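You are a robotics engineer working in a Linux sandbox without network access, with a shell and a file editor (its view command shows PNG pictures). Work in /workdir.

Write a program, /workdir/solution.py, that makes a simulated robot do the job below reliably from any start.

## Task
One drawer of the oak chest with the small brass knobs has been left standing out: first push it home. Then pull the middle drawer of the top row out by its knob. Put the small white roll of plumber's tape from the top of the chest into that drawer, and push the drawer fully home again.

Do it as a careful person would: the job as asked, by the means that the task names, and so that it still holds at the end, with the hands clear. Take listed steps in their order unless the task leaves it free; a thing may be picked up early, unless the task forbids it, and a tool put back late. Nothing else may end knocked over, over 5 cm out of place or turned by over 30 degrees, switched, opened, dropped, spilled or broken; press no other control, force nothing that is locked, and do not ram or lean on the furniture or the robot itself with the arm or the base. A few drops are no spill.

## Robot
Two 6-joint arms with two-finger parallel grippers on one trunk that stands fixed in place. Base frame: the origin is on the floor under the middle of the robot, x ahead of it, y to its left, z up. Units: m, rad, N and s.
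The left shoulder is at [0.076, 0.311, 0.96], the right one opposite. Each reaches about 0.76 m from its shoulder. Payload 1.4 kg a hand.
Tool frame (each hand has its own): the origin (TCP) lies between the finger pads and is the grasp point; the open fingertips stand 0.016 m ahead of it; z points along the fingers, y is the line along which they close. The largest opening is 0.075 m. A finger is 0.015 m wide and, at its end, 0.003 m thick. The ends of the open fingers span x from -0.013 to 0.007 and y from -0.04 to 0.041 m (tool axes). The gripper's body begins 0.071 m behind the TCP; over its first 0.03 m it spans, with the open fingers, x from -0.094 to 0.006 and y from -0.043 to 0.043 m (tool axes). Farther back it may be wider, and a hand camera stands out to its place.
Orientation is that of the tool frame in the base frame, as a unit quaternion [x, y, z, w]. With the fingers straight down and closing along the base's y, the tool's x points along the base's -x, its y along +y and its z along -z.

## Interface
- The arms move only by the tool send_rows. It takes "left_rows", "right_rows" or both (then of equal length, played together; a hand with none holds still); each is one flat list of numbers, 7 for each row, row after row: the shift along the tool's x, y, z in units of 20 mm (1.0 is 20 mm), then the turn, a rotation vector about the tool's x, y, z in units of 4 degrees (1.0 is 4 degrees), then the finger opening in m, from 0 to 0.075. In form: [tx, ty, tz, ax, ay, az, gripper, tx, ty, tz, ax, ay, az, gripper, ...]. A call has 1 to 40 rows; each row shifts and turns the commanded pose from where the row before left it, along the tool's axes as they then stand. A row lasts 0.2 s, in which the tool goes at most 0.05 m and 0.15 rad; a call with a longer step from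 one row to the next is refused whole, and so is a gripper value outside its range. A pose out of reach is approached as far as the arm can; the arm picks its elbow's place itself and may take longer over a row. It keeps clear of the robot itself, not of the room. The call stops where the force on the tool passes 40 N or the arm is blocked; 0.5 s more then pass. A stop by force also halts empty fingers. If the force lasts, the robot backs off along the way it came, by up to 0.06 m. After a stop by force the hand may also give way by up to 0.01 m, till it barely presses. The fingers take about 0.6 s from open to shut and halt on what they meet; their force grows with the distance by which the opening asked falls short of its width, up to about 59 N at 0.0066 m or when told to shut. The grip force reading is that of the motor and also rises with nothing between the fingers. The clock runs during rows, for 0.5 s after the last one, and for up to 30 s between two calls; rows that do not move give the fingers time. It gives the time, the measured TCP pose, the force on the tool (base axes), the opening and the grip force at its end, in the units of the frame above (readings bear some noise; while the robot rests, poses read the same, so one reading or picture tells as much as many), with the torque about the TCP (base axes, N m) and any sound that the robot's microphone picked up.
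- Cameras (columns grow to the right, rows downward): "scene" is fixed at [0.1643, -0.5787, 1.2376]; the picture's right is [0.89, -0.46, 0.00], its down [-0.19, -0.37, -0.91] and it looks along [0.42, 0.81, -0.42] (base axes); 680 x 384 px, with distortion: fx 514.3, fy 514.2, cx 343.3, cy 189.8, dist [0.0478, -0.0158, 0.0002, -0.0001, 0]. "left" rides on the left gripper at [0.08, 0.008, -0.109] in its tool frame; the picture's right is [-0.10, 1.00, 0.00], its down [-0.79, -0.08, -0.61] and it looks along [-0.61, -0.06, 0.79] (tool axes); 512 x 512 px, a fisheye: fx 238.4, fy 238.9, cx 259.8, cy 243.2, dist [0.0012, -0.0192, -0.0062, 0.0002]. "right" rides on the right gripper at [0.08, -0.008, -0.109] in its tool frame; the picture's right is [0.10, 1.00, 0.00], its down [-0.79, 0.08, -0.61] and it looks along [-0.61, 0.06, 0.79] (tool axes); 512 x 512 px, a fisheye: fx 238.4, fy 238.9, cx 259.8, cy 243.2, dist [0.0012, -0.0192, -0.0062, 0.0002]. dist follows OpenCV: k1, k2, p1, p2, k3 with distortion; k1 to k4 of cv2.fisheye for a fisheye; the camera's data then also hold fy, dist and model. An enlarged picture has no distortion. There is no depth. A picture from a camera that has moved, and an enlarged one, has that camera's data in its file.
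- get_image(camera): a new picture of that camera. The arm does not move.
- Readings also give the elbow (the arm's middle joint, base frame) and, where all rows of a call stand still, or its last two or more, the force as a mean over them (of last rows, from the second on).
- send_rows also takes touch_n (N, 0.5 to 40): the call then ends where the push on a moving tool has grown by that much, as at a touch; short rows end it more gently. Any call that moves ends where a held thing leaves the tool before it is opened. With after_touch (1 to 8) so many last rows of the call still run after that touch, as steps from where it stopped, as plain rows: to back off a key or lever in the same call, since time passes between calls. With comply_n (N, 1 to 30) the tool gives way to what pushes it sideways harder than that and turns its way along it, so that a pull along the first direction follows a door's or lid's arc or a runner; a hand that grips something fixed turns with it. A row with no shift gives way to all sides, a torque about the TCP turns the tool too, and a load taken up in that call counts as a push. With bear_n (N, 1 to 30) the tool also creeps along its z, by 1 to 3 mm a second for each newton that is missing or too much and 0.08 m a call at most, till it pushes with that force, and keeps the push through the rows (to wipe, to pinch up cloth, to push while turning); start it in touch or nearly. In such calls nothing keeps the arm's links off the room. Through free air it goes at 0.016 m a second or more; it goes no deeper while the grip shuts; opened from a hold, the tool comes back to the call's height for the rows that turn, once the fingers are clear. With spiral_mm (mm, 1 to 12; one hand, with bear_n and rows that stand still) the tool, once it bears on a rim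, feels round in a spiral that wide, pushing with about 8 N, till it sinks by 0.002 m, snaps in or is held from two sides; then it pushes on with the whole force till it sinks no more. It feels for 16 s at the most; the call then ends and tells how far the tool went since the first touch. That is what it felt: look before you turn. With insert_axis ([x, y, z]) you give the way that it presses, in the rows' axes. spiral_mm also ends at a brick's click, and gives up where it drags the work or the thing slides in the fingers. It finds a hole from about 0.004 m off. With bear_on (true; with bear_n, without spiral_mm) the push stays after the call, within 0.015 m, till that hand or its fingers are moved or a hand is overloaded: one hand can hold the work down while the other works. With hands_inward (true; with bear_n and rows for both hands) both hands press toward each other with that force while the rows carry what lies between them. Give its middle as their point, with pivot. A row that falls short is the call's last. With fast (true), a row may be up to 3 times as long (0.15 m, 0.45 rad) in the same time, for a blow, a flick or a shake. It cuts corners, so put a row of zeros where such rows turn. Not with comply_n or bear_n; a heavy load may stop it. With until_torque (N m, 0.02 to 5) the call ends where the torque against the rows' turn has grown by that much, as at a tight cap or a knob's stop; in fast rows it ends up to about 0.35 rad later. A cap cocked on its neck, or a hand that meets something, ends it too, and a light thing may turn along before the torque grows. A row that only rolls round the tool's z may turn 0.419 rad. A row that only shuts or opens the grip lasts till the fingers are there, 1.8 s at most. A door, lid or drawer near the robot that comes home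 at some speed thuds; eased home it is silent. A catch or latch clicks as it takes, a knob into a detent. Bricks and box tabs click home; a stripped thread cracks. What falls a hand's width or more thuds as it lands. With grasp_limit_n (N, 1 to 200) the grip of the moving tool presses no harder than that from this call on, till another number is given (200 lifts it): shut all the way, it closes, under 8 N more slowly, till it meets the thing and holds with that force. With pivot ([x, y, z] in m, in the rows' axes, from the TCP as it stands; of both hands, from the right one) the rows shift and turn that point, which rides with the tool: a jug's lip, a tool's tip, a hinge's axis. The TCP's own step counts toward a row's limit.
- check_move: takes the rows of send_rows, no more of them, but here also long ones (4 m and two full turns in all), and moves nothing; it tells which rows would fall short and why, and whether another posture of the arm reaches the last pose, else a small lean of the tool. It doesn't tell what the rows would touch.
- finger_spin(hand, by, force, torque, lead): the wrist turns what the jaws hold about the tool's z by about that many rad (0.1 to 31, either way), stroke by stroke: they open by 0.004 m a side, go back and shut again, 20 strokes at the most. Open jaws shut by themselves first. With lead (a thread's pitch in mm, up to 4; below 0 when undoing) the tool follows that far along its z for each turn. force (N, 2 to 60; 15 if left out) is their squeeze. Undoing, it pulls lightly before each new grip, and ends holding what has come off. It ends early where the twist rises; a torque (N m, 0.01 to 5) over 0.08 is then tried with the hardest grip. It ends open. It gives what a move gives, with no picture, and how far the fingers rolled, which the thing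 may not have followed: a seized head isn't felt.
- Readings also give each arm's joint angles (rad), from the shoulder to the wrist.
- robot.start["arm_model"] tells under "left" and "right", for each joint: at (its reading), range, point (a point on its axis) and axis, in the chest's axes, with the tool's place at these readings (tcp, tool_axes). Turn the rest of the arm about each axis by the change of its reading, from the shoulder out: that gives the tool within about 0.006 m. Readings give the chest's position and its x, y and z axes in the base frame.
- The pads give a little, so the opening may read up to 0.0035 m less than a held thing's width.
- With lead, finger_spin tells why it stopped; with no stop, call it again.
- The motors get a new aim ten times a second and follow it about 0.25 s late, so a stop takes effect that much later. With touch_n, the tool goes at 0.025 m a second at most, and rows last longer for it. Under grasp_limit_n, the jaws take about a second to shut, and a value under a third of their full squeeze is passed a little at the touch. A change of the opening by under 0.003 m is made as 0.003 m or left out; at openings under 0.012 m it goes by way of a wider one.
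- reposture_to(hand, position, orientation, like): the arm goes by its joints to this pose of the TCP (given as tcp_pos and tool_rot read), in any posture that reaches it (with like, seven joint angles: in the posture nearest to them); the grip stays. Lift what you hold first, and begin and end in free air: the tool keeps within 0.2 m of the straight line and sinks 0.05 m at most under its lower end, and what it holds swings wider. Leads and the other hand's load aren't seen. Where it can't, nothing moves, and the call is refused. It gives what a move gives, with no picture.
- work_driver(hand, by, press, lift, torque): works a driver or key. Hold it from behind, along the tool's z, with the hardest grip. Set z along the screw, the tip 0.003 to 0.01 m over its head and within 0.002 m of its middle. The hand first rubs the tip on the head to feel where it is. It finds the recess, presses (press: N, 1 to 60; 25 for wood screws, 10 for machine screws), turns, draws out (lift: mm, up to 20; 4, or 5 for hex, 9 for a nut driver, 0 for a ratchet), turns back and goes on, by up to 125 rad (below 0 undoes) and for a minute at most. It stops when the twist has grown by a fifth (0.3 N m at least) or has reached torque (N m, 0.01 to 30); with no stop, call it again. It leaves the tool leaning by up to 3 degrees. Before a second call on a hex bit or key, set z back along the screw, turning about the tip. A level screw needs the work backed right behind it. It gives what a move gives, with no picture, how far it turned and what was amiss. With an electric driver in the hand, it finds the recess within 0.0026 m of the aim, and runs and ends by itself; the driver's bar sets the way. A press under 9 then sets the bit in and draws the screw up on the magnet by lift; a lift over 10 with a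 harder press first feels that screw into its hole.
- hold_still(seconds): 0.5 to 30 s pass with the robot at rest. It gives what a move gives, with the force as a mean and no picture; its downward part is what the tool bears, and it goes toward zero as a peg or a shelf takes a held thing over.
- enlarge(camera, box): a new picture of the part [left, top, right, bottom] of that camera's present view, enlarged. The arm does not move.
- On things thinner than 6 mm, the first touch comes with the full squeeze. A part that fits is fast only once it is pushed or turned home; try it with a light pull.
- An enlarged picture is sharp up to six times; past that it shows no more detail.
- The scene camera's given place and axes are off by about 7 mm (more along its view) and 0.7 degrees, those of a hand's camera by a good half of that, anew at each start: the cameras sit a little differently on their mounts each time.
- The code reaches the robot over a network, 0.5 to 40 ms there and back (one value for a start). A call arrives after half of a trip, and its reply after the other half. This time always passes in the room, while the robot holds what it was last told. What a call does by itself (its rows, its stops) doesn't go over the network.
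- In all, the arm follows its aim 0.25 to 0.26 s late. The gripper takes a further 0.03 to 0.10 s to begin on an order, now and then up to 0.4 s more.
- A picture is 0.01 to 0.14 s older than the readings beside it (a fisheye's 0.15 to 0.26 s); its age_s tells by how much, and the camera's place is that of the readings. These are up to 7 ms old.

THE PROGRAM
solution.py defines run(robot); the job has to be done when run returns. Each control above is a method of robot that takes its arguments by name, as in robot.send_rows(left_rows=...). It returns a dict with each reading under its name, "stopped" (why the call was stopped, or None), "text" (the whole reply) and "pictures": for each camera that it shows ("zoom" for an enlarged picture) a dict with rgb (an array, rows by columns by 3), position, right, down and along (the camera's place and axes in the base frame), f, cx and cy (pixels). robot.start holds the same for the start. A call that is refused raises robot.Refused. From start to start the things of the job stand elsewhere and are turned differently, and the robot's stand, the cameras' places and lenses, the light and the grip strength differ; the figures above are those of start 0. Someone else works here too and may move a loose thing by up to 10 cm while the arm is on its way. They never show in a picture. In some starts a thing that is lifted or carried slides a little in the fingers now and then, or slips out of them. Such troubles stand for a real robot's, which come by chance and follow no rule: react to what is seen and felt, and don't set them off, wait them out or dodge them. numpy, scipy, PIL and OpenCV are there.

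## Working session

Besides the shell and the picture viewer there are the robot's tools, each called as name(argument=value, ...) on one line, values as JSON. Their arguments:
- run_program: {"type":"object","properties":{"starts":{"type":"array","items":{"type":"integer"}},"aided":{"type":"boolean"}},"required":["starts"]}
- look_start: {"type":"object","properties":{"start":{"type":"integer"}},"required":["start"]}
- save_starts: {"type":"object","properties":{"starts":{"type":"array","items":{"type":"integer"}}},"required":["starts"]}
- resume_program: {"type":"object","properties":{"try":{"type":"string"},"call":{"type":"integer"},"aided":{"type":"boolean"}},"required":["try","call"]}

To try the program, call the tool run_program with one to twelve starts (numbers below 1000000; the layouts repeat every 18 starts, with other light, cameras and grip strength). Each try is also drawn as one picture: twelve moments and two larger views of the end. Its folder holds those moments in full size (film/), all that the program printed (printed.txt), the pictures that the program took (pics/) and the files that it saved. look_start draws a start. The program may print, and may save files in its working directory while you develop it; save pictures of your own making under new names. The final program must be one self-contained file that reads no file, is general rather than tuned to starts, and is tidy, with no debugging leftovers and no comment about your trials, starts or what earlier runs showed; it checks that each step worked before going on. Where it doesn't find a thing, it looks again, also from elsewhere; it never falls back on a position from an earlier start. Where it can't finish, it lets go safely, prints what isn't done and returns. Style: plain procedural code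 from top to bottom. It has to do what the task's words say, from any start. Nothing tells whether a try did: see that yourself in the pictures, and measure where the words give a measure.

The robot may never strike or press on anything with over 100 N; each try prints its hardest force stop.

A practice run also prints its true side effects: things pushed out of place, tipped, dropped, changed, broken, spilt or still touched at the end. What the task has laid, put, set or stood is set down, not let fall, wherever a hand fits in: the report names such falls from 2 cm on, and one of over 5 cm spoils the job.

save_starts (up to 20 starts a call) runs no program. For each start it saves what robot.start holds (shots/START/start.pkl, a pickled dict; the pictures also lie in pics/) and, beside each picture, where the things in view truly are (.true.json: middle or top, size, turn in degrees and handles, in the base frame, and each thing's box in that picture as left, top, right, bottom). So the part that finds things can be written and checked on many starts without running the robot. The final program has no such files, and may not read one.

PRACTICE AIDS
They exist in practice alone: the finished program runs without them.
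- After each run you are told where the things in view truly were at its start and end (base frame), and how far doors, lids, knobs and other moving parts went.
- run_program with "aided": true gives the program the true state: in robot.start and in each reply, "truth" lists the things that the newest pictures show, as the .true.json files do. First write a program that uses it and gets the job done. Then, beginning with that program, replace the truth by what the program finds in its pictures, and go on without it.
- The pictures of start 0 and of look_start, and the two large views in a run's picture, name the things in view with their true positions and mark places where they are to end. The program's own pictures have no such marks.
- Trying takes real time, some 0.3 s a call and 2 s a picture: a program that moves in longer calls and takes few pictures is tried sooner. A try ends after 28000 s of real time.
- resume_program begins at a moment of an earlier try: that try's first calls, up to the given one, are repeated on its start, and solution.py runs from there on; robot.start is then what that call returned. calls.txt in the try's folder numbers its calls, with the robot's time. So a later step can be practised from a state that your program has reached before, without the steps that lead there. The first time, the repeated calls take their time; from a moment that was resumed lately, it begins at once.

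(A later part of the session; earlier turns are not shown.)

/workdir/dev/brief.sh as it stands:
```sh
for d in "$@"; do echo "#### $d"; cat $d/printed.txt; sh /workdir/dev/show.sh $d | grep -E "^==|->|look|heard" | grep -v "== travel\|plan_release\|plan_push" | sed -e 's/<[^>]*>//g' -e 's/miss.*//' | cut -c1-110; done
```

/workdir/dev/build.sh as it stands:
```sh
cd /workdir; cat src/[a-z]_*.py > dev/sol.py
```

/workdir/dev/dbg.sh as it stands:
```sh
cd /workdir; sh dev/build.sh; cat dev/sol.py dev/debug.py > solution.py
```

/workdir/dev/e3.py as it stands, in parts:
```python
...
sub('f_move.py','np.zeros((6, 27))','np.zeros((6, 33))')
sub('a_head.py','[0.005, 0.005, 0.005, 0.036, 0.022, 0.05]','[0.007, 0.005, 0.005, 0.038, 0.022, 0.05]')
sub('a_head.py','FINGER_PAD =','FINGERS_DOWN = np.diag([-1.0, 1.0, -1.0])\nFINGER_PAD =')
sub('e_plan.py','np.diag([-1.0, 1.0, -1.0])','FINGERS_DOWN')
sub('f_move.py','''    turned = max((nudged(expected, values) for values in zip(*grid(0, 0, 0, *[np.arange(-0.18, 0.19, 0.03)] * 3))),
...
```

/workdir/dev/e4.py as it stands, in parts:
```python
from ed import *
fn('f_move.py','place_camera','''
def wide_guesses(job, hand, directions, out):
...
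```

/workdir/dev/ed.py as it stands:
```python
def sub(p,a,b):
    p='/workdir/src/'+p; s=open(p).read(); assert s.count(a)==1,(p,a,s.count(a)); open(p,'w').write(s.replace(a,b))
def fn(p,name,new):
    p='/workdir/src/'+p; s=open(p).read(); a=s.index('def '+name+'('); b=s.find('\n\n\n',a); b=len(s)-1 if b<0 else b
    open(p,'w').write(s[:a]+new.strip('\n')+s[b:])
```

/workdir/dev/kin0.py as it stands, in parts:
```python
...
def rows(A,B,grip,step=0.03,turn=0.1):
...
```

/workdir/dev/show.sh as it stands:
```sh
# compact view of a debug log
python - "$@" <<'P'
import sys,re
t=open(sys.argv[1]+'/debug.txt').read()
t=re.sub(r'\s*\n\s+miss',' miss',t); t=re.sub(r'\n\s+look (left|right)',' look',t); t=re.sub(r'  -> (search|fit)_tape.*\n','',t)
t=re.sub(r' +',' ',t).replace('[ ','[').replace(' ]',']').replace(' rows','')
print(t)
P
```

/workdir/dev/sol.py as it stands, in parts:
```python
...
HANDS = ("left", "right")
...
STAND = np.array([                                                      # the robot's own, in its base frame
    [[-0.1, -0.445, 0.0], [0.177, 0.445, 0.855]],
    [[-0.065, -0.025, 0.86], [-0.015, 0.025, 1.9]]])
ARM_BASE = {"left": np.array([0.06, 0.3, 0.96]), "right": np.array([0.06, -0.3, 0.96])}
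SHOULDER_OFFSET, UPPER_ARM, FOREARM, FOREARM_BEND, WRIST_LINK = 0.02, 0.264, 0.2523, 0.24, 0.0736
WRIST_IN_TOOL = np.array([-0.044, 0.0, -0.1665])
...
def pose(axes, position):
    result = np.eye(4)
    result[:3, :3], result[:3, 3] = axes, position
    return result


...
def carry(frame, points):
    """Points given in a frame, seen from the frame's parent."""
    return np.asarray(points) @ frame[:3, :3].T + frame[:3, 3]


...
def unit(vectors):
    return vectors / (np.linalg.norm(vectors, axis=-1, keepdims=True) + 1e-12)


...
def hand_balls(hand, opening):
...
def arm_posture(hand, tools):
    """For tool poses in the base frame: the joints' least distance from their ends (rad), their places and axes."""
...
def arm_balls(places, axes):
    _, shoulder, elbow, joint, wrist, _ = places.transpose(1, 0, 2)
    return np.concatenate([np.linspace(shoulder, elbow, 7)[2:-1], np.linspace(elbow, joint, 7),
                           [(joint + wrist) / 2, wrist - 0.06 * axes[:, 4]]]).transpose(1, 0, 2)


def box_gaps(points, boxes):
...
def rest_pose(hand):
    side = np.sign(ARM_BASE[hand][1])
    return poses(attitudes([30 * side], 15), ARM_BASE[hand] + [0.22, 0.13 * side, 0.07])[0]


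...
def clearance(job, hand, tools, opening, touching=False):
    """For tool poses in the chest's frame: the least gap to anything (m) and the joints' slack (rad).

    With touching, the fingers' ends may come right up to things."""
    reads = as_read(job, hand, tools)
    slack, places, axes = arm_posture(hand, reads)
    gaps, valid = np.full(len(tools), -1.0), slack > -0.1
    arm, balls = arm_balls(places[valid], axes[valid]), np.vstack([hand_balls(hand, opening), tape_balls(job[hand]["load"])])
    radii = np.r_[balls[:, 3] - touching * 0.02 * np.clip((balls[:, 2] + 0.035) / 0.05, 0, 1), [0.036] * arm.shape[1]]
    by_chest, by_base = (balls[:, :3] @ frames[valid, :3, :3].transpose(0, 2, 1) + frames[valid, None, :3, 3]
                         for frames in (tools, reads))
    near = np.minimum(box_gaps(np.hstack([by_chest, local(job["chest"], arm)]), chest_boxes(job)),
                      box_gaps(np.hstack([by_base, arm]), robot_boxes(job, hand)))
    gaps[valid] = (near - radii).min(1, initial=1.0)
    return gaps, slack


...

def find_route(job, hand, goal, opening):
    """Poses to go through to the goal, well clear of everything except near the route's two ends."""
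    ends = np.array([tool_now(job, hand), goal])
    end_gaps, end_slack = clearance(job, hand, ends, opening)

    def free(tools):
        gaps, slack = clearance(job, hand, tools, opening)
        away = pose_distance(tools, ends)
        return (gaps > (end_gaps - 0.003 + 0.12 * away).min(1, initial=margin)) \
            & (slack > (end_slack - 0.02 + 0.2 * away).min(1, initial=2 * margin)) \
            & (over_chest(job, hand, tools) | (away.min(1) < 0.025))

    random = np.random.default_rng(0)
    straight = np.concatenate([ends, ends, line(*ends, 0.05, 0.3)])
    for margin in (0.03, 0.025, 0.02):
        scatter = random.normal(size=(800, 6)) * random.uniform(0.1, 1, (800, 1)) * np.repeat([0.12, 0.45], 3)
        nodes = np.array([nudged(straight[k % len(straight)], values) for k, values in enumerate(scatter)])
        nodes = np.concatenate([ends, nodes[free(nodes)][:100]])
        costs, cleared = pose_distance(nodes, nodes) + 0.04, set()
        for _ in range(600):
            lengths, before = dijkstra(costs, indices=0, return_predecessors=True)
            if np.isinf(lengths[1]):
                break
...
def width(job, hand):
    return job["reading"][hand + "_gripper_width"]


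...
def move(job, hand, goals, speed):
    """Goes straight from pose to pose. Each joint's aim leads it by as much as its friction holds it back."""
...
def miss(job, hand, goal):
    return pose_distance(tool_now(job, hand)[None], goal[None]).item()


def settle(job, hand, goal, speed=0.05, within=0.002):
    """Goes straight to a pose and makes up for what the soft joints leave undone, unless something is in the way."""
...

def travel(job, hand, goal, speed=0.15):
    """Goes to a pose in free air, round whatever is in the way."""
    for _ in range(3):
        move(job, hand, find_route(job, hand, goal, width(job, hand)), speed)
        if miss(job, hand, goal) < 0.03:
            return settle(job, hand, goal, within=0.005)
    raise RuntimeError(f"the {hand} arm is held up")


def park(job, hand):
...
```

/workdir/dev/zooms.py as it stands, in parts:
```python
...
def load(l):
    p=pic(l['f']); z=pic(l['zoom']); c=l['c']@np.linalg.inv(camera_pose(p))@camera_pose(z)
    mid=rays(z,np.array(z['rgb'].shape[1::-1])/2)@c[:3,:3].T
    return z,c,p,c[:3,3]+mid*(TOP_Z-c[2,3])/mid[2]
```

```bash
cd /workdir; cp /tmp/sol_log18.py solution.py; cd dev; cat > t42.py <<'E'
from sol import *
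import pickle,re,collections
np.set_printoptions(precision=3,suppress=True,linewidth=220)
out=pickle.load(open('../runs/019_start61/probe.pkl','rb'))
C=collections.Counter(); rows=[]
for h,P,t in out:
    m=re.search(r'\(row (\d+): ([^;]*);',t)
    if not m: C[t[:40]]+=1; continue
    k=int(m.group(1)); C[m.group(2)[:50]]+=1
    T=P[k]; sl,pl,ax=arm_posture(h,T[None]); b=hand_balls(h,0.075); Q=carry(T,b[:,:3])
    g=(box_gaps(Q,STAND)-b[:,3]).min(); ga=(box_gaps(arm_balls(pl,ax)[0],STAND)-0.036).min()
    if min(g,ga)<0.003 or sl[0]<0.02: continue
    sh,el=pl[0,1],pl[0,2]
    u=np.clip((Q-sh)@(el-sh)/np.sum((el-sh)**2),0,1); d=np.linalg.norm(Q-sh-u[:,None]*(el-sh),axis=1)-b[:,3]; i=d.argmin()
    r=np.linalg.norm((Q-ARM_BASE[h])[:,:2],axis=1)-b[:,3]+np.maximum(Q[:,2]-1.0,0); j=r.argmin()
    o=unit((pl[0,4]-ARM_BASE[h])*[1,1,0]); q=Q[j]-ARM_BASE[h]
    rows.append((q[2],f"{h[0]} {k:2d} {m.group(2)[:34]} stand {1000*g:4.0f} slack {sl[0]:.2f} upper {1000*d[i]:4.0f} u{u[i]:.2f} {b[i,:3]} | column {1000*r[j]:4.0f} {b[j,:3]} at {1000*q@o:.0f} {1000*q@np.cross(Z,o):.0f} {1000*q[2]:.0f}"))
print(C)
for _,s in sorted(rows): print(s)
E
python t42.py
```

```text
Counter({"the arm would meet the robot's body": 231, 'joint 4 at its end (1 is at the shoulder)': 54, 'joint 6 at its end (1 is at the shoulder)': 11, 'joint 4, 6 at its end (1 is at the shoulder)': 1, 'joint 3 at its end (1 is at the shoulder)': 1, "the arm can't take that pose from this posture": 1, 'every row is in reach': 1})
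r 36 the arm would meet the robot's bod stand   14 slack 0.33 upper   55 u0.00 [-0.003  0.049 -0.052] | column   75 [0.005 0.04  0.014] at 76 -6 -69
l 24 the arm would meet the robot's bod stand    4 slack 0.17 upper   89 u0.00 [ 0.085  0.008 -0.118] | column   78 [ 0.085  0.008 -0.118] at 65 68 -67
r 25 the arm would meet the robot's bod stand   15 slack 0.18 upper   59 u0.00 [ 0.085 -0.008 -0.118] | column   36 [ 0.085 -0.008 -0.118] at 48 -21 -66
l 33 the arm would meet the robot's bod stand    8 slack 0.34 upper   69 u0.16 [ 0.085  0.008 -0.118] | column   79 [ 0.005 -0.04   0.014] at 66 -46 -65
r 22 the arm would meet the robot's bod stand   24 slack 0.17 upper   56 u0.00 [ 0.085 -0.008 -0.118] | column   34 [ 0.085 -0.008 -0.118] at 50 -3 -65
r 23 the arm would meet the robot's bod stand   11 slack 0.16 upper   88 u0.00 [-0.044  0.    -0.18 ] | column   87 [ 0.085 -0.008 -0.118] at 77 69 -64
l 29 the arm would meet the robot's bod stand   28 slack 0.03 upper   49 u0.01 [-0.003  0.034 -0.079] | column   57 [ 0.085  0.008 -0.118] at 71 -17 -61
r 16 the arm would meet the robot's bod stand   26 slack 0.09 upper   56 u0.00 [ 0.085 -0.008 -0.118] | column   39 [ 0.085 -0.008 -0.118] at 49 26 -61
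r 18 the arm would meet the robot's bod stand   30 slack 0.19 upper   75 u0.00 [ 0.085 -0.008 -0.118] | column   74 [ 0.085 -0.008 -0.118] at 89 -11 -59
r 18 the arm would meet the robot's bod stand   31 slack 0.06 upper   50 u0.00 [ 0.085 -0.008 -0.118] | column   34 [ 0.085 -0.008 -0.118] at 48 14 -58
r 17 the arm would meet the robot's bod stand   31 slack 0.03 upper   53 u0.00 [ 0.085 -0.008 -0.118] | column   40 [ 0.085 -0.008 -0.118] at 53 18 -58
l 19 the arm would meet the robot's bod stand   43 slack 0.12 upper   49 u0.00 [ 0.085  0.008 -0.118] | column   45 [ 0.085  0.008 -0.118] at 50 34 -46
l 25 the arm would meet the robot's bod stand    4 slack 0.38 upper   86 u0.00 [-0.003 -0.049 -0.065] | column   97 [-0.003 -0.049 -0.052] at 106 -22 -40
l 37 the arm would meet the robot's bod stand   64 slack 0.09 upper   30 u0.38 [ 0.085  0.008 -0.118] | column   56 [ 0.005 -0.04   0.014] at 58 -8 -39
l 12 the arm would meet the robot's bod stand   46 slack 0.11 upper   49 u0.00 [ 0.085  0.008 -0.118] | column   55 [ 0.085  0.008 -0.118] at 63 32 -36
r 23 the arm would meet the robot's bod stand    4 slack 0.43 upper  100 u0.00 [-0.003 -0.049 -0.065] | column  117 [-0.003 -0.049 -0.052] at 127 -3 -34
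l 31 the arm would meet the robot's bod stand    9 slack 0.23 upper   41 u0.00 [-0.003  0.049 -0.065] | column   55 [-0.003  0.049 -0.052] at 64 16 -29
r 33 the arm would meet the robot's bod stand    4 slack 0.08 upper   45 u0.00 [-0.003  0.049 -0.065] | column   55 [-0.003  0.049 -0.065] at 61 -27 -27
l 33 the arm would meet the robot's bod stand   56 slack 0.12 upper   43 u0.00 [ 0.003 -0.041 -0.005] | column   56 [ 0.005 -0.04   0.014] at 50 -29 -26
l 16 the arm would meet the robot's bod stand   54 slack 0.10 upper   46 u0.00 [ 0.085  0.008 -0.118] | column   58 [ 0.085  0.008 -0.118] at 66 32 -25
r 20 the arm would meet the robot's bod stand   65 slack 0.12 upper   49 u0.00 [ 0.085 -0.008 -0.118] | column   62 [ 0.085 -0.008 -0.118] at 67 41 -18
r 27 the arm would meet the robot's bod stand   23 slack 0.05 upper   51 u0.00 [-0.003 -0.049 -0.065] | column   71 [-0.003 -0.049 -0.052] at 81 6 -18
l 31 the arm would meet the robot's bod stand   12 slack 0.11 upper   43 u0.00 [-0.003 -0.049 -0.065] | column   60 [-0.003 -0.049 -0.065] at 69 -14 -17
r 29 the arm would meet the robot's bod stand    9 slack 0.28 upper   45 u0.00 [-0.003 -0.049 -0.058] | column   63 [-0.003 -0.049 -0.052] at 73 10 -16
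l  3 the arm would meet the robot's bod stand   79 slack 0.17 upper   36 u0.00 [ 0.085  0.008 -0.118] | column   55 [ 0.085  0.008 -0.118] at 71 6 -10
r 34 the arm would meet the robot's bod stand   20 slack 0.31 upper   49 u0.00 [-0.003  0.049 -0.052] | column   68 [-0.003  0.049 -0.052] at 79 -6 -8
r 15 the arm would meet the robot's bod stand   81 slack 0.32 upper   45 u0.00 [ 0.085 -0.008 -0.118] | column   65 [ 0.085 -0.008 -0.118] at 81 -1 -8
r 28 the arm would meet the robot's bod stand   32 slack 0.26 upper   47 u0.00 [-0.003  0.049 -0.058] | column   66 [-0.003  0.049 -0.052] at 72 25 -6
l 32 the arm would meet the robot's bod stand   22 slack 0.02 upper   40 u0.00 [-0.003  0.049 -0.052] | column   57 [-0.003  0.049 -0.052] at 62 29 -4
r 17 the arm would meet the robot's bod stand   37 slack 0.37 upper   46 u0.00 [ 0.085 -0.008 -0.118] | column   65 [ 0.085 -0.008 -0.118] at 81 6 -3
l 31 the arm would meet the robot's bod stand   18 slack 0.04 upper   40 u0.00 [-0.003  0.049 -0.052] | column   58 [-0.003  0.049 -0.052] at 64 26 1
l 23 the arm would meet the robot's bod stand   11 slack 0.35 upper   41 u0.00 [ 0.085  0.008 -0.118] | column   58 [ 0.085  0.008 -0.118] at 64 37 2
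l 35 the arm would meet the robot's bod stand   17 slack 0.23 upper   45 u0.00 [-0.003  0.049 -0.052] | column   62 [-0.003  0.049 -0.052] at 64 34 5
l 18 the arm would meet the robot's bod stand   95 slack 0.10 upper   43 u0.00 [ 0.085  0.008 -0.118] | column   57 [ 0.085  0.008 -0.118] at 57 46 6
r 33 the arm would meet the robot's bod stand   33 slack 0.19 upper   48 u0.00 [-0.003  0.049 -0.058] | column   68 [-0.003  0.049 -0.065] at 79 3 9
r 29 the arm would meet the robot's bod stand   38 slack 0.09 upper   44 u0.00 [-0.003 -0.049 -0.052] | column   60 [-0.003 -0.049 -0.052] at 64 -31 9
l  3 the arm would meet the robot's bod stand   69 slack 0.35 upper   46 u0.00 [ 0.085  0.008 -0.118] | column   65 [ 0.085  0.008 -0.118] at 79 -18 10
r 35 the arm would meet the robot's bod stand   53 slack 0.20 upper   44 u0.00 [-0.003 -0.049 -0.052] | column   61 [-0.003 -0.049 -0.052] at 71 11 16
r 24 the arm would meet the robot's bod stand   37 slack 0.43 upper   41 u0.02 [ 0.085 -0.008 -0.118] | column   56 [ 0.085 -0.008 -0.118] at 67 -26 19
r 30 the arm would meet the robot's bod stand   34 slack 0.18 upper   44 u0.00 [-0.003 -0.049 -0.052] | column   62 [-0.003 -0.049 -0.065] at 70 -20 22
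r 23 the arm would meet the robot's bod stand   89 slack 0.06 upper   42 u0.00 [ 0.085 -0.008 -0.118] | column   54 [ 0.085 -0.008 -0.118] at 61 -33 24
r 23 the arm would meet the robot's bod stand   31 slack 0.18 upper   43 u0.04 [ 0.085 -0.008 -0.118] | column   48 [ 0.085 -0.008 -0.118] at 39 50 26
r 17 the arm would meet the robot's bod stand   83 slack 0.16 upper   41 u0.00 [ 0.085 -0.008 -0.118] | column   53 [ 0.085 -0.008 -0.118] at 63 -27 26
r  2 the arm would meet the robot's bod stand   93 slack 0.16 upper   27 u0.00 [ 0.085 -0.008 -0.118] | column   35 [ 0.085 -0.008 -0.118] at 50 11 29
l 29 the arm would meet the robot's bod stand   61 slack 0.19 upper   41 u0.00 [ 0.    -0.044 -0.027] | column   57 [-0.003 -0.049 -0.052] at 68 5 32
l 28 the arm would meet the robot's bod stand   63 slack 0.20 upper   46 u0.00 [ 0.    -0.044 -0.027] | column   62 [-0.003 -0.049 -0.052] at 73 -8 34
l  2 the arm would meet the robot's bod stand   79 slack 0.19 upper   29 u0.03 [ 0.085  0.008 -0.118] | column   34 [ 0.085  0.008 -0.118] at 49 10 35
r 29 the arm would meet the robot's bod stand   80 slack 0.16 upper   42 u0.04 [ 0.085 -0.008 -0.118] | column   48 [ 0.085 -0.008 -0.118] at 54 34 35
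r 36 the arm would meet the robot's bod stand   97 slack 0.04 upper   38 u0.00 [ 0.003 -0.041 -0.005] | column   44 [ 0.    -0.044 -0.027] at 46 21 35
r 18 the arm would meet the robot's bod stand   66 slack 0.24 upper   45 u0.01 [ 0.085 -0.008 -0.118] | column   52 [ 0.085 -0.008 -0.118] at 62 27 35
l 27 the arm would meet the robot's bod stand   23 slack 0.44 upper   43 u0.09 [ 0.085  0.008 -0.118] | column   55 [ 0.085  0.008 -0.118] at 64 31 35
l 34 the arm would meet the robot's bod stand   77 slack 0.13 upper   45 u0.00 [ 0.     0.044 -0.027] | column   59 [-0.003  0.049 -0.052] at 70 -1 36
l 36 the arm would meet the robot's bod stand   78 slack 0.04 upper   35 u0.39 [ 0.085  0.008 -0.118] | column   68 [-0.001 -0.046 -0.04 ] at 60 -48 36
l 29 the arm would meet the robot's bod stand   78 slack 0.05 upper   48 u0.00 [-0.001 -0.046 -0.04 ] | column   55 [-0.003 -0.049 -0.052] at 65 -15 38
l 32 the arm would meet the robot's bod stand   69 slack 0.06 upper   45 u0.05 [-0.003 -0.049 -0.052] | column   49 [-0.003 -0.049 -0.052] at 52 -30 38
l 39 the arm would meet the robot's bod stand   52 slack 0.03 upper   46 u0.04 [-0.001  0.046 -0.04 ] | column   47 [-0.003  0.049 -0.052] at 37 45 38
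l 33 the arm would meet the robot's bod stand   62 slack 0.09 upper   38 u0.00 [ 0.     0.044 -0.027] | column   55 [-0.003  0.049 -0.065] at 62 22 38
l 36 the arm would meet the robot's bod stand   51 slack 0.03 upper   46 u0.05 [-0.001  0.046 -0.04 ] | column   46 [-0.003  0.049 -0.052] at 33 46 39
r 33 the arm would meet the robot's bod stand   88 slack 0.04 upper   39 u0.00 [ 0.003 -0.041 -0.005] | column   53 [-0.001 -0.046 -0.04 ] at 56 -26 40
r 31 the arm would meet the robot's bod stand   85 slack 0.10 upper   39 u0.00 [ 0.003  0.041 -0.005] | column   51 [-0.001  0.046 -0.04 ] at 60 3 40
r 34 the arm would meet the robot's bod stand   52 slack 0.08 upper   41 u0.00 [ 0.     0.044 -0.027] | column   47 [-0.003  0.049 -0.058] at 47 33 41
r 36 the arm would meet the robot's bod stand   96 slack 0.04 upper   45 u0.00 [0.004 0.041 0.004] | column   57 [ 0.     0.044 -0.027] at 55 31 41
r 32 the arm would meet the robot's bod stand  103 slack 0.08 upper   44 u0.00 [0.004 0.041 0.004] | column   60 [ 0.     0.044 -0.027] at 65 6 41
r 31 the arm would meet the robot's bod stand   15 slack 0.31 upper   40 u0.11 [ 0.085 -0.008 -0.118] | column   46 [ 0.085 -0.008 -0.118] at 44 41 42
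l 21 the arm would meet the robot's bod stand   58 slack 0.32 upper   44 u0.07 [ 0.085  0.008 -0.118] | column   51 [ 0.085  0.008 -0.118] at 61 -18 43
l 22 the arm would meet the robot's bod stand   57 slack 0.28 upper   39 u0.14 [ 0.085  0.008 -0.118] | column   52 [ 0.085  0.008 -0.118] at 48 -16 58
l 23 the arm would meet the robot's bod stand  118 slack 0.04 upper   43 u0.12 [ 0.085  0.008 -0.118] | column   45 [ 0.085  0.008 -0.118] at 33 -19 63
l 33 the arm would meet the robot's bod stand   79 slack 0.09 upper   39 u0.25 [ 0.085  0.008 -0.118] | column   59 [ 0.085  0.008 -0.118] at 14 -32 80
r 31 the arm would meet the robot's bod stand   48 slack 0.27 upper   32 u0.29 [ 0.085 -0.008 -0.118] | column   67 [ 0.085 -0.008 -0.118] at 25 27 86
r 36 the arm would meet the robot's bod stand   60 slack 0.23 upper   38 u0.28 [ 0.085 -0.008 -0.118] | column   69 [ 0.085 -0.008 -0.118] at 23 -30 87
r 33 the arm would meet the robot's bod stand   74 slack 0.19 upper   28 u0.36 [ 0.085 -0.008 -0.118] | column   59 [ 0.085 -0.008 -0.118] at 9 5 105
l 33 the arm would meet the robot's bod stand   72 slack 0.17 upper   29 u0.39 [ 0.085  0.008 -0.118] | column   75 [ 0.085  0.008 -0.118] at 19 -3 112
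```

```bash
cd /workdir/dev; (python t16.py > /tmp/t16_old.txt 2>&1); cat > e5.py <<'E'
from ed import *
sub('a_head.py','SHOULDER_OFFSET, UPPER_ARM, FOREARM, FOREARM_BEND, WRIST_LINK = 0.02, 0.264, 0.2523, 0.24, 0.0736',
 'SHOULDER_OFFSET, SHOULDER_RADIUS = 0.02, 0.065\nUPPER_ARM, FOREARM, FOREARM_BEND, WRIST_LINK = 0.264, 0.2523, 0.24, 0.0736')
sub('e_plan.py','''    gaps[valid] = (near - radii).min(1, initial=1.0)
''','''    to_shoulder = box_gaps(by_base, [ARM_BASE[hand] + [-Z, 0.08 * Z]]) - SHOULDER_RADIUS - balls[:, 3]
    gaps[valid] = np.hstack([near - radii, to_shoulder]).min(1, initial=1.0)
''')
sub('e_plan.py','def find_route(job, hand, goal, opening):','def find_route(job, hand, goal, opening, berth):')
sub('e_plan.py','for margin in (0.03, 0.025, 0.02):','for margin in np.linspace(berth, 0.02, 3):')
fn('f_move.py','travel','''
def travel(job, hand, goal, speed=0.15):
    """Goes to a pose in free air, round whatever is in the way; each time it is held up, by a wider berth."""
    for berth in (0.03, 0.045, 0.06):
        move(job, hand, find_route(job, hand, goal, width(job, hand), berth), speed)
        if miss(job, hand, goal) < 0.03:
            return settle(job, hand, goal, within=0.005)
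    raise RuntimeError(f"the {hand} arm is held up")
''')
E
python e5.py; sh build.sh; python t16.py > /tmp/t16_new.txt 2>&1; diff <(sed 's/ [0-9]*s$//' /tmp/t16_old.txt) <(sed 's/ [0-9]*s$//' /tmp/t16_new.txt); cat /tmp/t16_new.txt
cat > t43.py <<'E'
from sol import *
import pickle,re
out=pickle.load(open('../runs/019_start61/probe.pkl','rb'))
r={}
for h in HANDS: T=rest_pose(h); r[h+'_tcp_pos']=T[:3,3]; r[h+'_tool_rot']=Rotation.from_matrix(T[:3,:3]).as_quat()
job=dict(chest=pose(np.eye(3),[5,0,0]),reading=r,out=np.zeros(18),busy=None,left=dict(error=np.eye(4),load=None),right=dict(error=np.eye(4),load=None))
G=[]
for h,P,t in out:
    m=re.search(r'\(row (\d+): ([^;]*);',t)
    if m:
        k=int(m.group(1)); g,s=clearance(job,h,np.linalg.inv(job['chest'])@P[k:k+1],0.075); G.append((round(1000*g[0]),round(s[0],2),m.group(2)[:20]))
print(sorted([g for g in G if g[1]>0.02 and g[0]>0]))
E
python t43.py
```

```text
 0 push l h-0 t70 yz0 (19,0.51) | pull l h-0 t60 yz0 0.190 (24,0.23) | drag r h-90 t44 yz44 (21,0.19) [0.037 0.01 ]+[ 0.014 -0.12 ] | grasp r h10 t50 yz0 (21,0.23) | rel h70 t36 yz-10 (19,0.36) 0.64 | push r h-0 t70 yz0 (19,0.37) 2s
 1 push r h45 t70 yz-0 (17,0.29) | pull r h20 t61 yz-15 0.091 (22,0.50) | pull r h170 t45 yz45 0.150 (6,0.12) | grasp l h-10 t28 yz0 (21,0.26) | rel h0 t36 yz10 (10,0.43) 0.34 | push l h-45 t40 yz0 (10,0.57) 2s
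 2 push l h-0 t70 yz0 (19,0.41) | pull l h-0 t60 yz0 0.190 (24,0.41) | drag r h-80 t52 yz52 (21,0.21) [0.117 0.019]+[-0.072 -0.128] | grasp r h-0 t40 yz0 (21,0.26) | rel h80 t36 yz-10 (21,0.50) 0.81 | push r h-0 t70 yz0 (19,0.29) 3s
 3 push l h-0 t70 yz0 (19,0.29) | pull l h-0 t60 yz0 0.190 (24,0.79) | grasp r h60 t36 yz0 (21,0.25) | rel h100 t41 yz-10 (16,0.32) 0.62 | push l h-0 t70 yz0 (19,0.25) 2s
 4 push l h-0 t70 yz0 (19,0.41) | pull l h-0 t60 yz0 0.190 (24,0.41) | drag r h-100 t42 yz40 (21,0.20) [ 0.116 -0.07 ]+[-0.075 -0.034] | grasp r h10 t38 yz0 (21,0.25) | rel h80 t36 yz-10 (21,0.50) 0.82 | push r h-0 t70 yz0 (19,0.29) 3s
 5 push l h-0 t70 yz0 (19,0.33) | pull l h-0 t60 yz0 0.182 (24,0.53) | grasp l h-10 t36 yz0 (21,0.25) | rel h-80 t36 yz10 (21,0.48) 0.82 | push l h-0 t60 yz0 (19,0.33) 2s
 6 push l h-0 t70 yz0 (19,0.33) | pull l h-0 t60 yz0 0.182 (24,0.53) | drag r h120 t58 yz-58 (15,0.18) [ 0.211 -0.037]+[-0.155 -0.067] | grasp r h-0 t32 yz0 (21,0.26) | rel h80 t36 yz-10 (21,0.62) 0.81 | push r h-0 t60 yz0 (19,0.38) 3s
 7 push l h-30 t60 yz0 (16,0.24) | pull l h-0 t60 yz0 0.190 (24,0.65) | grasp l h-20 t48 yz0 (17,0.22) | rel h-90 t35 yz-0 (21,0.70) 0.77 | push l h-0 t60 yz0 (19,0.26) 2s
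 8 push l h-0 t70 yz0 (19,0.41) | pull l h-0 t60 yz0 0.190 (24,0.41) | drag r h-90 t44 yz44 (21,0.23) [ 0.103 -0.03 ]+[-0.059 -0.078] | grasp r h10 t38 yz0 (21,0.24) | rel h80 t36 yz-10 (21,0.50) 0.82 | push r h-0 t70 yz0 (19,0.29) 3s
 9 push l h-0 t70 yz0 (19,0.33) | pull l h-0 t60 yz0 0.182 (24,0.53) | grasp l h-0 t32 yz0 (21,0.24) | rel h-80 t36 yz10 (21,0.48) 0.81 | push l h-0 t60 yz0 (19,0.33) 3s
10 push l h-0 t60 yz0 (19,0.42) | pull l h-20 t61 yz15 0.140 (22,0.68) | pull l h-180 t31 yz-30 0.190 (19,0.05) | grasp r h-0 t46 yz0 (21,0.25) | rel h90 t35 yz0 (20,0.63) 0.81 | push l h-45 t70 yz0 (17,0.42) 2s
11 push l h-0 t70 yz0 (19,0.51) | pull l h-0 t60 yz0 0.190 (24,0.23) | drag r h-90 t66 yz66 (10,0.10) [0.09  0.079]+[-0.042 -0.189] | grasp r h10 t50 yz0 (21,0.24) | rel h70 t36 yz-10 (19,0.36) 0.64 | push r h-0 t70 yz0 (19,0.37) 2s
12 push l h-0 t70 yz0 (19,0.28) | pull l h-0 t60 yz0 0.190 (24,0.52) | drag l h-129 t40 yz38 (21,0.19) [0.11  0.131]+[-0.069  0.022] | grasp l h-10 t38 yz-0 (21,0.25) | rel h-80 t36 yz10 (21,0.43) 0.82 | push l h-0 t70 yz0 (19,0.29) 2s
13 push l h-0 t70 yz0 (19,0.41) | pull l h-0 t60 yz0 0.190 (24,0.41) | drag r h-90 t52 yz52 (21,0.22) [ 0.148 -0.078]+[-0.108 -0.024] | grasp r h10 t38 yz0 (21,0.25) | rel h80 t36 yz-10 (21,0.50) 0.82 | push r h-0 t70 yz0 (19,0.29) 3s
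14 push l h-0 t70 yz0 (19,0.41) | pull l h-0 t60 yz0 0.190 (24,0.41) | grasp l h-10 t46 yz0 (21,0.25) | rel h-70 t36 yz10 (19,0.37) 0.68 | push l h-0 t70 yz0 (19,0.24) 2s
15 push l h-0 t70 yz0 (19,0.28) | pull l h-0 t60 yz0 0.190 (24,0.52) | grasp l h-10 t40 yz-0 (21,0.24) | rel h-80 t36 yz10 (21,0.43) 0.81 | push l h-0 t70 yz0 (19,0.29) 2s
16 push l h-0 t70 yz0 (19,0.28) | pull l h-0 t60 yz0 0.190 (24,0.52) | grasp l h-10 t50 yz0 (21,0.18) | rel h-80 t36 yz10 (21,0.40) 0.69 | push l h-0 t70 yz0 (19,0.29) 2s
17 push l h-0 t70 yz0 (19,0.33) | pull l h-0 t60 yz0 0.182 (24,0.53) | grasp l h-20 t34 yz-0 (21,0.25) | rel h-80 t36 yz10 (21,0.48) 0.82 | push l h-0 t60 yz0 (19,0.33) 2s
[(1, np.float64(0.11), 'the arm would meet t'), (1, np.float64(0.16), 'the arm would meet t'), (1, np.float64(0.2), 'the arm would meet t'), (1, np.float64(0.26), 'the arm would meet t'), (3, np.float64(0.19), 'the arm would meet t'), (3, np.float64(0.31), 'the arm would meet t'), (4, np.float64(0.17), 'the arm would meet t'), (4, np.float64(0.38), 'the arm would meet t'), (4, np.float64(0.43), 'the arm would meet t'), (6, np.float64(0.05), 'the arm would meet t'), (8, np.float64(0.34), 'the arm would meet t'), (9, np.float64(0.19), 'the arm would meet t'), (10, np.float64(0.33), 'the arm would meet t'), (11, np.float64(0.16), 'the arm would meet t')]
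```

```bash
cd /workdir; sh dev/dbg.sh; for s in 54 56 57 58 60 62 63 64; do echo "## $s"; sh dev/brief.sh runs/018_start$s | grep -v get_image | grep -v "^==" | tr '\n' ';' | sed 's/  */ /g; s/ -> //g'; echo; done
```

```text
## 54
#### runs/018_start54;find_open_drawer 0; #14 29.0 r 9 w0.0 F[-10.8 -2.4 2.1] ['heard: thud'] ;measure_drawer 0.0000;plan_pull right 0.1900;measure_drawer 0.1914;look_closely [39.8 10.5 858.3];find_tape [39.8 10.5 860.];plan_grasp None None;plan_drag right [10.9 -145.3 0.];look_closely [39.2 10.5 859.5];look_closely [40.7 9.5 858.9];look_closely [53.5 -119.4 859.4];find_tape [53.5 -119.4 860.];plan_grasp right ;look_closely [53.2 -120.1 858.7];look_closely [53.5 -120.9 858.4];take_tape True;set_into_drawer True;look_closely [-61.9 -18.2 736.5];find_tape [-61.9 -18.2 736.];measure_drawer 0.0000;
## 56
#### runs/018_start56;find_open_drawer 0; #15 30.6 r 8 w0.0 F[-16.1 -5.7 3.4] ['heard: thud'] ;measure_drawer 0.0000;plan_pull right 0.1900;measure_drawer 0.1917;look_closely [118.3 19.4 859.1];find_tape [118.3 19.4 860.];plan_grasp None None;plan_drag right [-74.1 -102.4 0.];look_closely [118. 21.1 858.3];look_closely [119.2 20.4 859.1];look_closely [51.2 -72.6 859.3];find_tape [51.2 -72.6 860.];plan_grasp right ;look_closely [49.5 -72.6 859.2];look_closely [50.3 -72. 858.3];take_tape True;set_into_drawer True;look_closely [-71.6 -22.2 737.3];find_tape [-71.6 -22.2 736.];measure_drawer 0.0000;
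## 57
#### runs/018_start57;find_open_drawer 0;measure_drawer 0.0000;plan_pull left 0.1900;measure_drawer 0.1906;look_closely [179.1 -72.2 859.8];find_tape [179.1 -72.2 860.];plan_grasp right ;look_closely [181.9 -75.5 865.];look_closely [190.1 -70.6 863.8];take_tape True;set_into_drawer True;look_closely [-72. -5.6 737.8];find_tape [-72. -5.6 736.]; #90 160.1 l 8 w0.0 F[-9.5 5.7 4.3] ['heard: thud'] ;measure_drawer 0.0000;
## 58
#### runs/018_start58;find_open_drawer 0; #14 25.8 r 9 w0.0 F[-10.7 -4.7 2.4] ['heard: thud'] ;measure_drawer 0.0000;plan_pull right 0.1900;measure_drawer 0.1921;look_closely [117. -69.5 859.6];find_tape [117. -69.5 860.];plan_grasp None None;plan_drag right [-76. -34.6 0.];look_closely [118.6 -72. 858.4];look_closely [119.5 -72.6 863.5];look_closely [59.6 -100.1 858.8];find_tape [59.6 -100.1 860.];plan_grasp right ;look_closely [58.9 -99.7 859.];look_closely [59.9 -100.6 857.8];take_tape True;set_into_drawer True;look_closely [-59.4 -19.1 738.9];find_tape [-59.4 -19.1 736.];measure_drawer 0.0000;
## 60
#### runs/018_start60;find_open_drawer 0;measure_drawer 0.0000;plan_pull right 0.1817;measure_drawer 0.1844;look_closely [211.6 -36.4 859.7];find_tape [211.6 -36.4 860.];plan_grasp None None;plan_drag right [-155.6 -67.6 0.];look_closely [213.4 -35.3 858.6];look_closely [215.4 -53.6 862.2];look_closely [70. -109.8 858.9];find_tape [70. -109.8 860.];plan_grasp right ;look_closely [69.7 -108.6 858.7];look_closely [70. -109.3 857.6];take_tape True;set_into_drawer True;look_closely [-45.8 -16.9 736.6];find_tape [-45.8 -16.9 736.];measure_drawer 0.0000;
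## 62
#### runs/018_start62;find_open_drawer 0;measure_drawer 0.0000;plan_pull right 0.1900;measure_drawer 0.1915;look_closely [105.2 -29.3 858.7];find_tape [105.2 -29.3 860.];plan_grasp None None;plan_drag right [-61.3 -78.5 0.];look_closely [105.9 -28.5 857.6];look_closely [155.4 -73.3 857.6];find_tape [155.4 -73.3 860.];plan_grasp None None;plan_drag right [-115. -29.1 0.];look_closely [155.5 -74.5 858.1];look_closely [155.7 -72. 858.1];look_closely [49.4 -99. 857.2];find_tape [49.4 -99. 860.];plan_grasp right ;look_closely [48.7 -97.3 858.6];look_closely [48.4 -97.4 858.7];take_tape True;set_into_drawer True;look_closely [-51.3 -21. 735.6];find_tape [-51.3 -21. 736.]; #109 166.4 r 7 w0.0 F[-16. -1.5 6.1] ['heard: thud'] ;measure_drawer 0.0000;
## 63
#### runs/018_start63;find_open_drawer 0;measure_drawer 0.0002;plan_pull right 0.1900;measure_drawer 0.1908;look_closely [41.4 151.2 858.4];find_tape [41.4 151.2 860.];plan_grasp left ;look_closely [41.2 151.3 859.2];look_closely [41.1 151.2 858.8];take_tape True;set_into_drawer True;look_closely [-61.6 11.9 734.9];find_tape [-61.6 11.9 736.]; #85 150.7 l 8 w0.0 F[-11.4 4. 3.4] ['heard: thud'] ;measure_drawer 0.0002;
## 64
#### runs/018_start64;find_open_drawer 0;measure_drawer 0.0000;plan_pull right 0.1404;measure_drawer 0.1432;plan_pull right 0.1900;measure_drawer 0.1875;look_closely [167.5 -77.4 859.3];find_tape [167.5 -77.4 860.];plan_grasp right ;look_closely [168.4 -78.5 857.4];look_closely [167.3 -75.6 858.5];take_tape True;set_into_drawer True;look_closely [-66. -18.3 735.4];find_tape [-66. -18.3 736.];measure_drawer 0.0000;
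```

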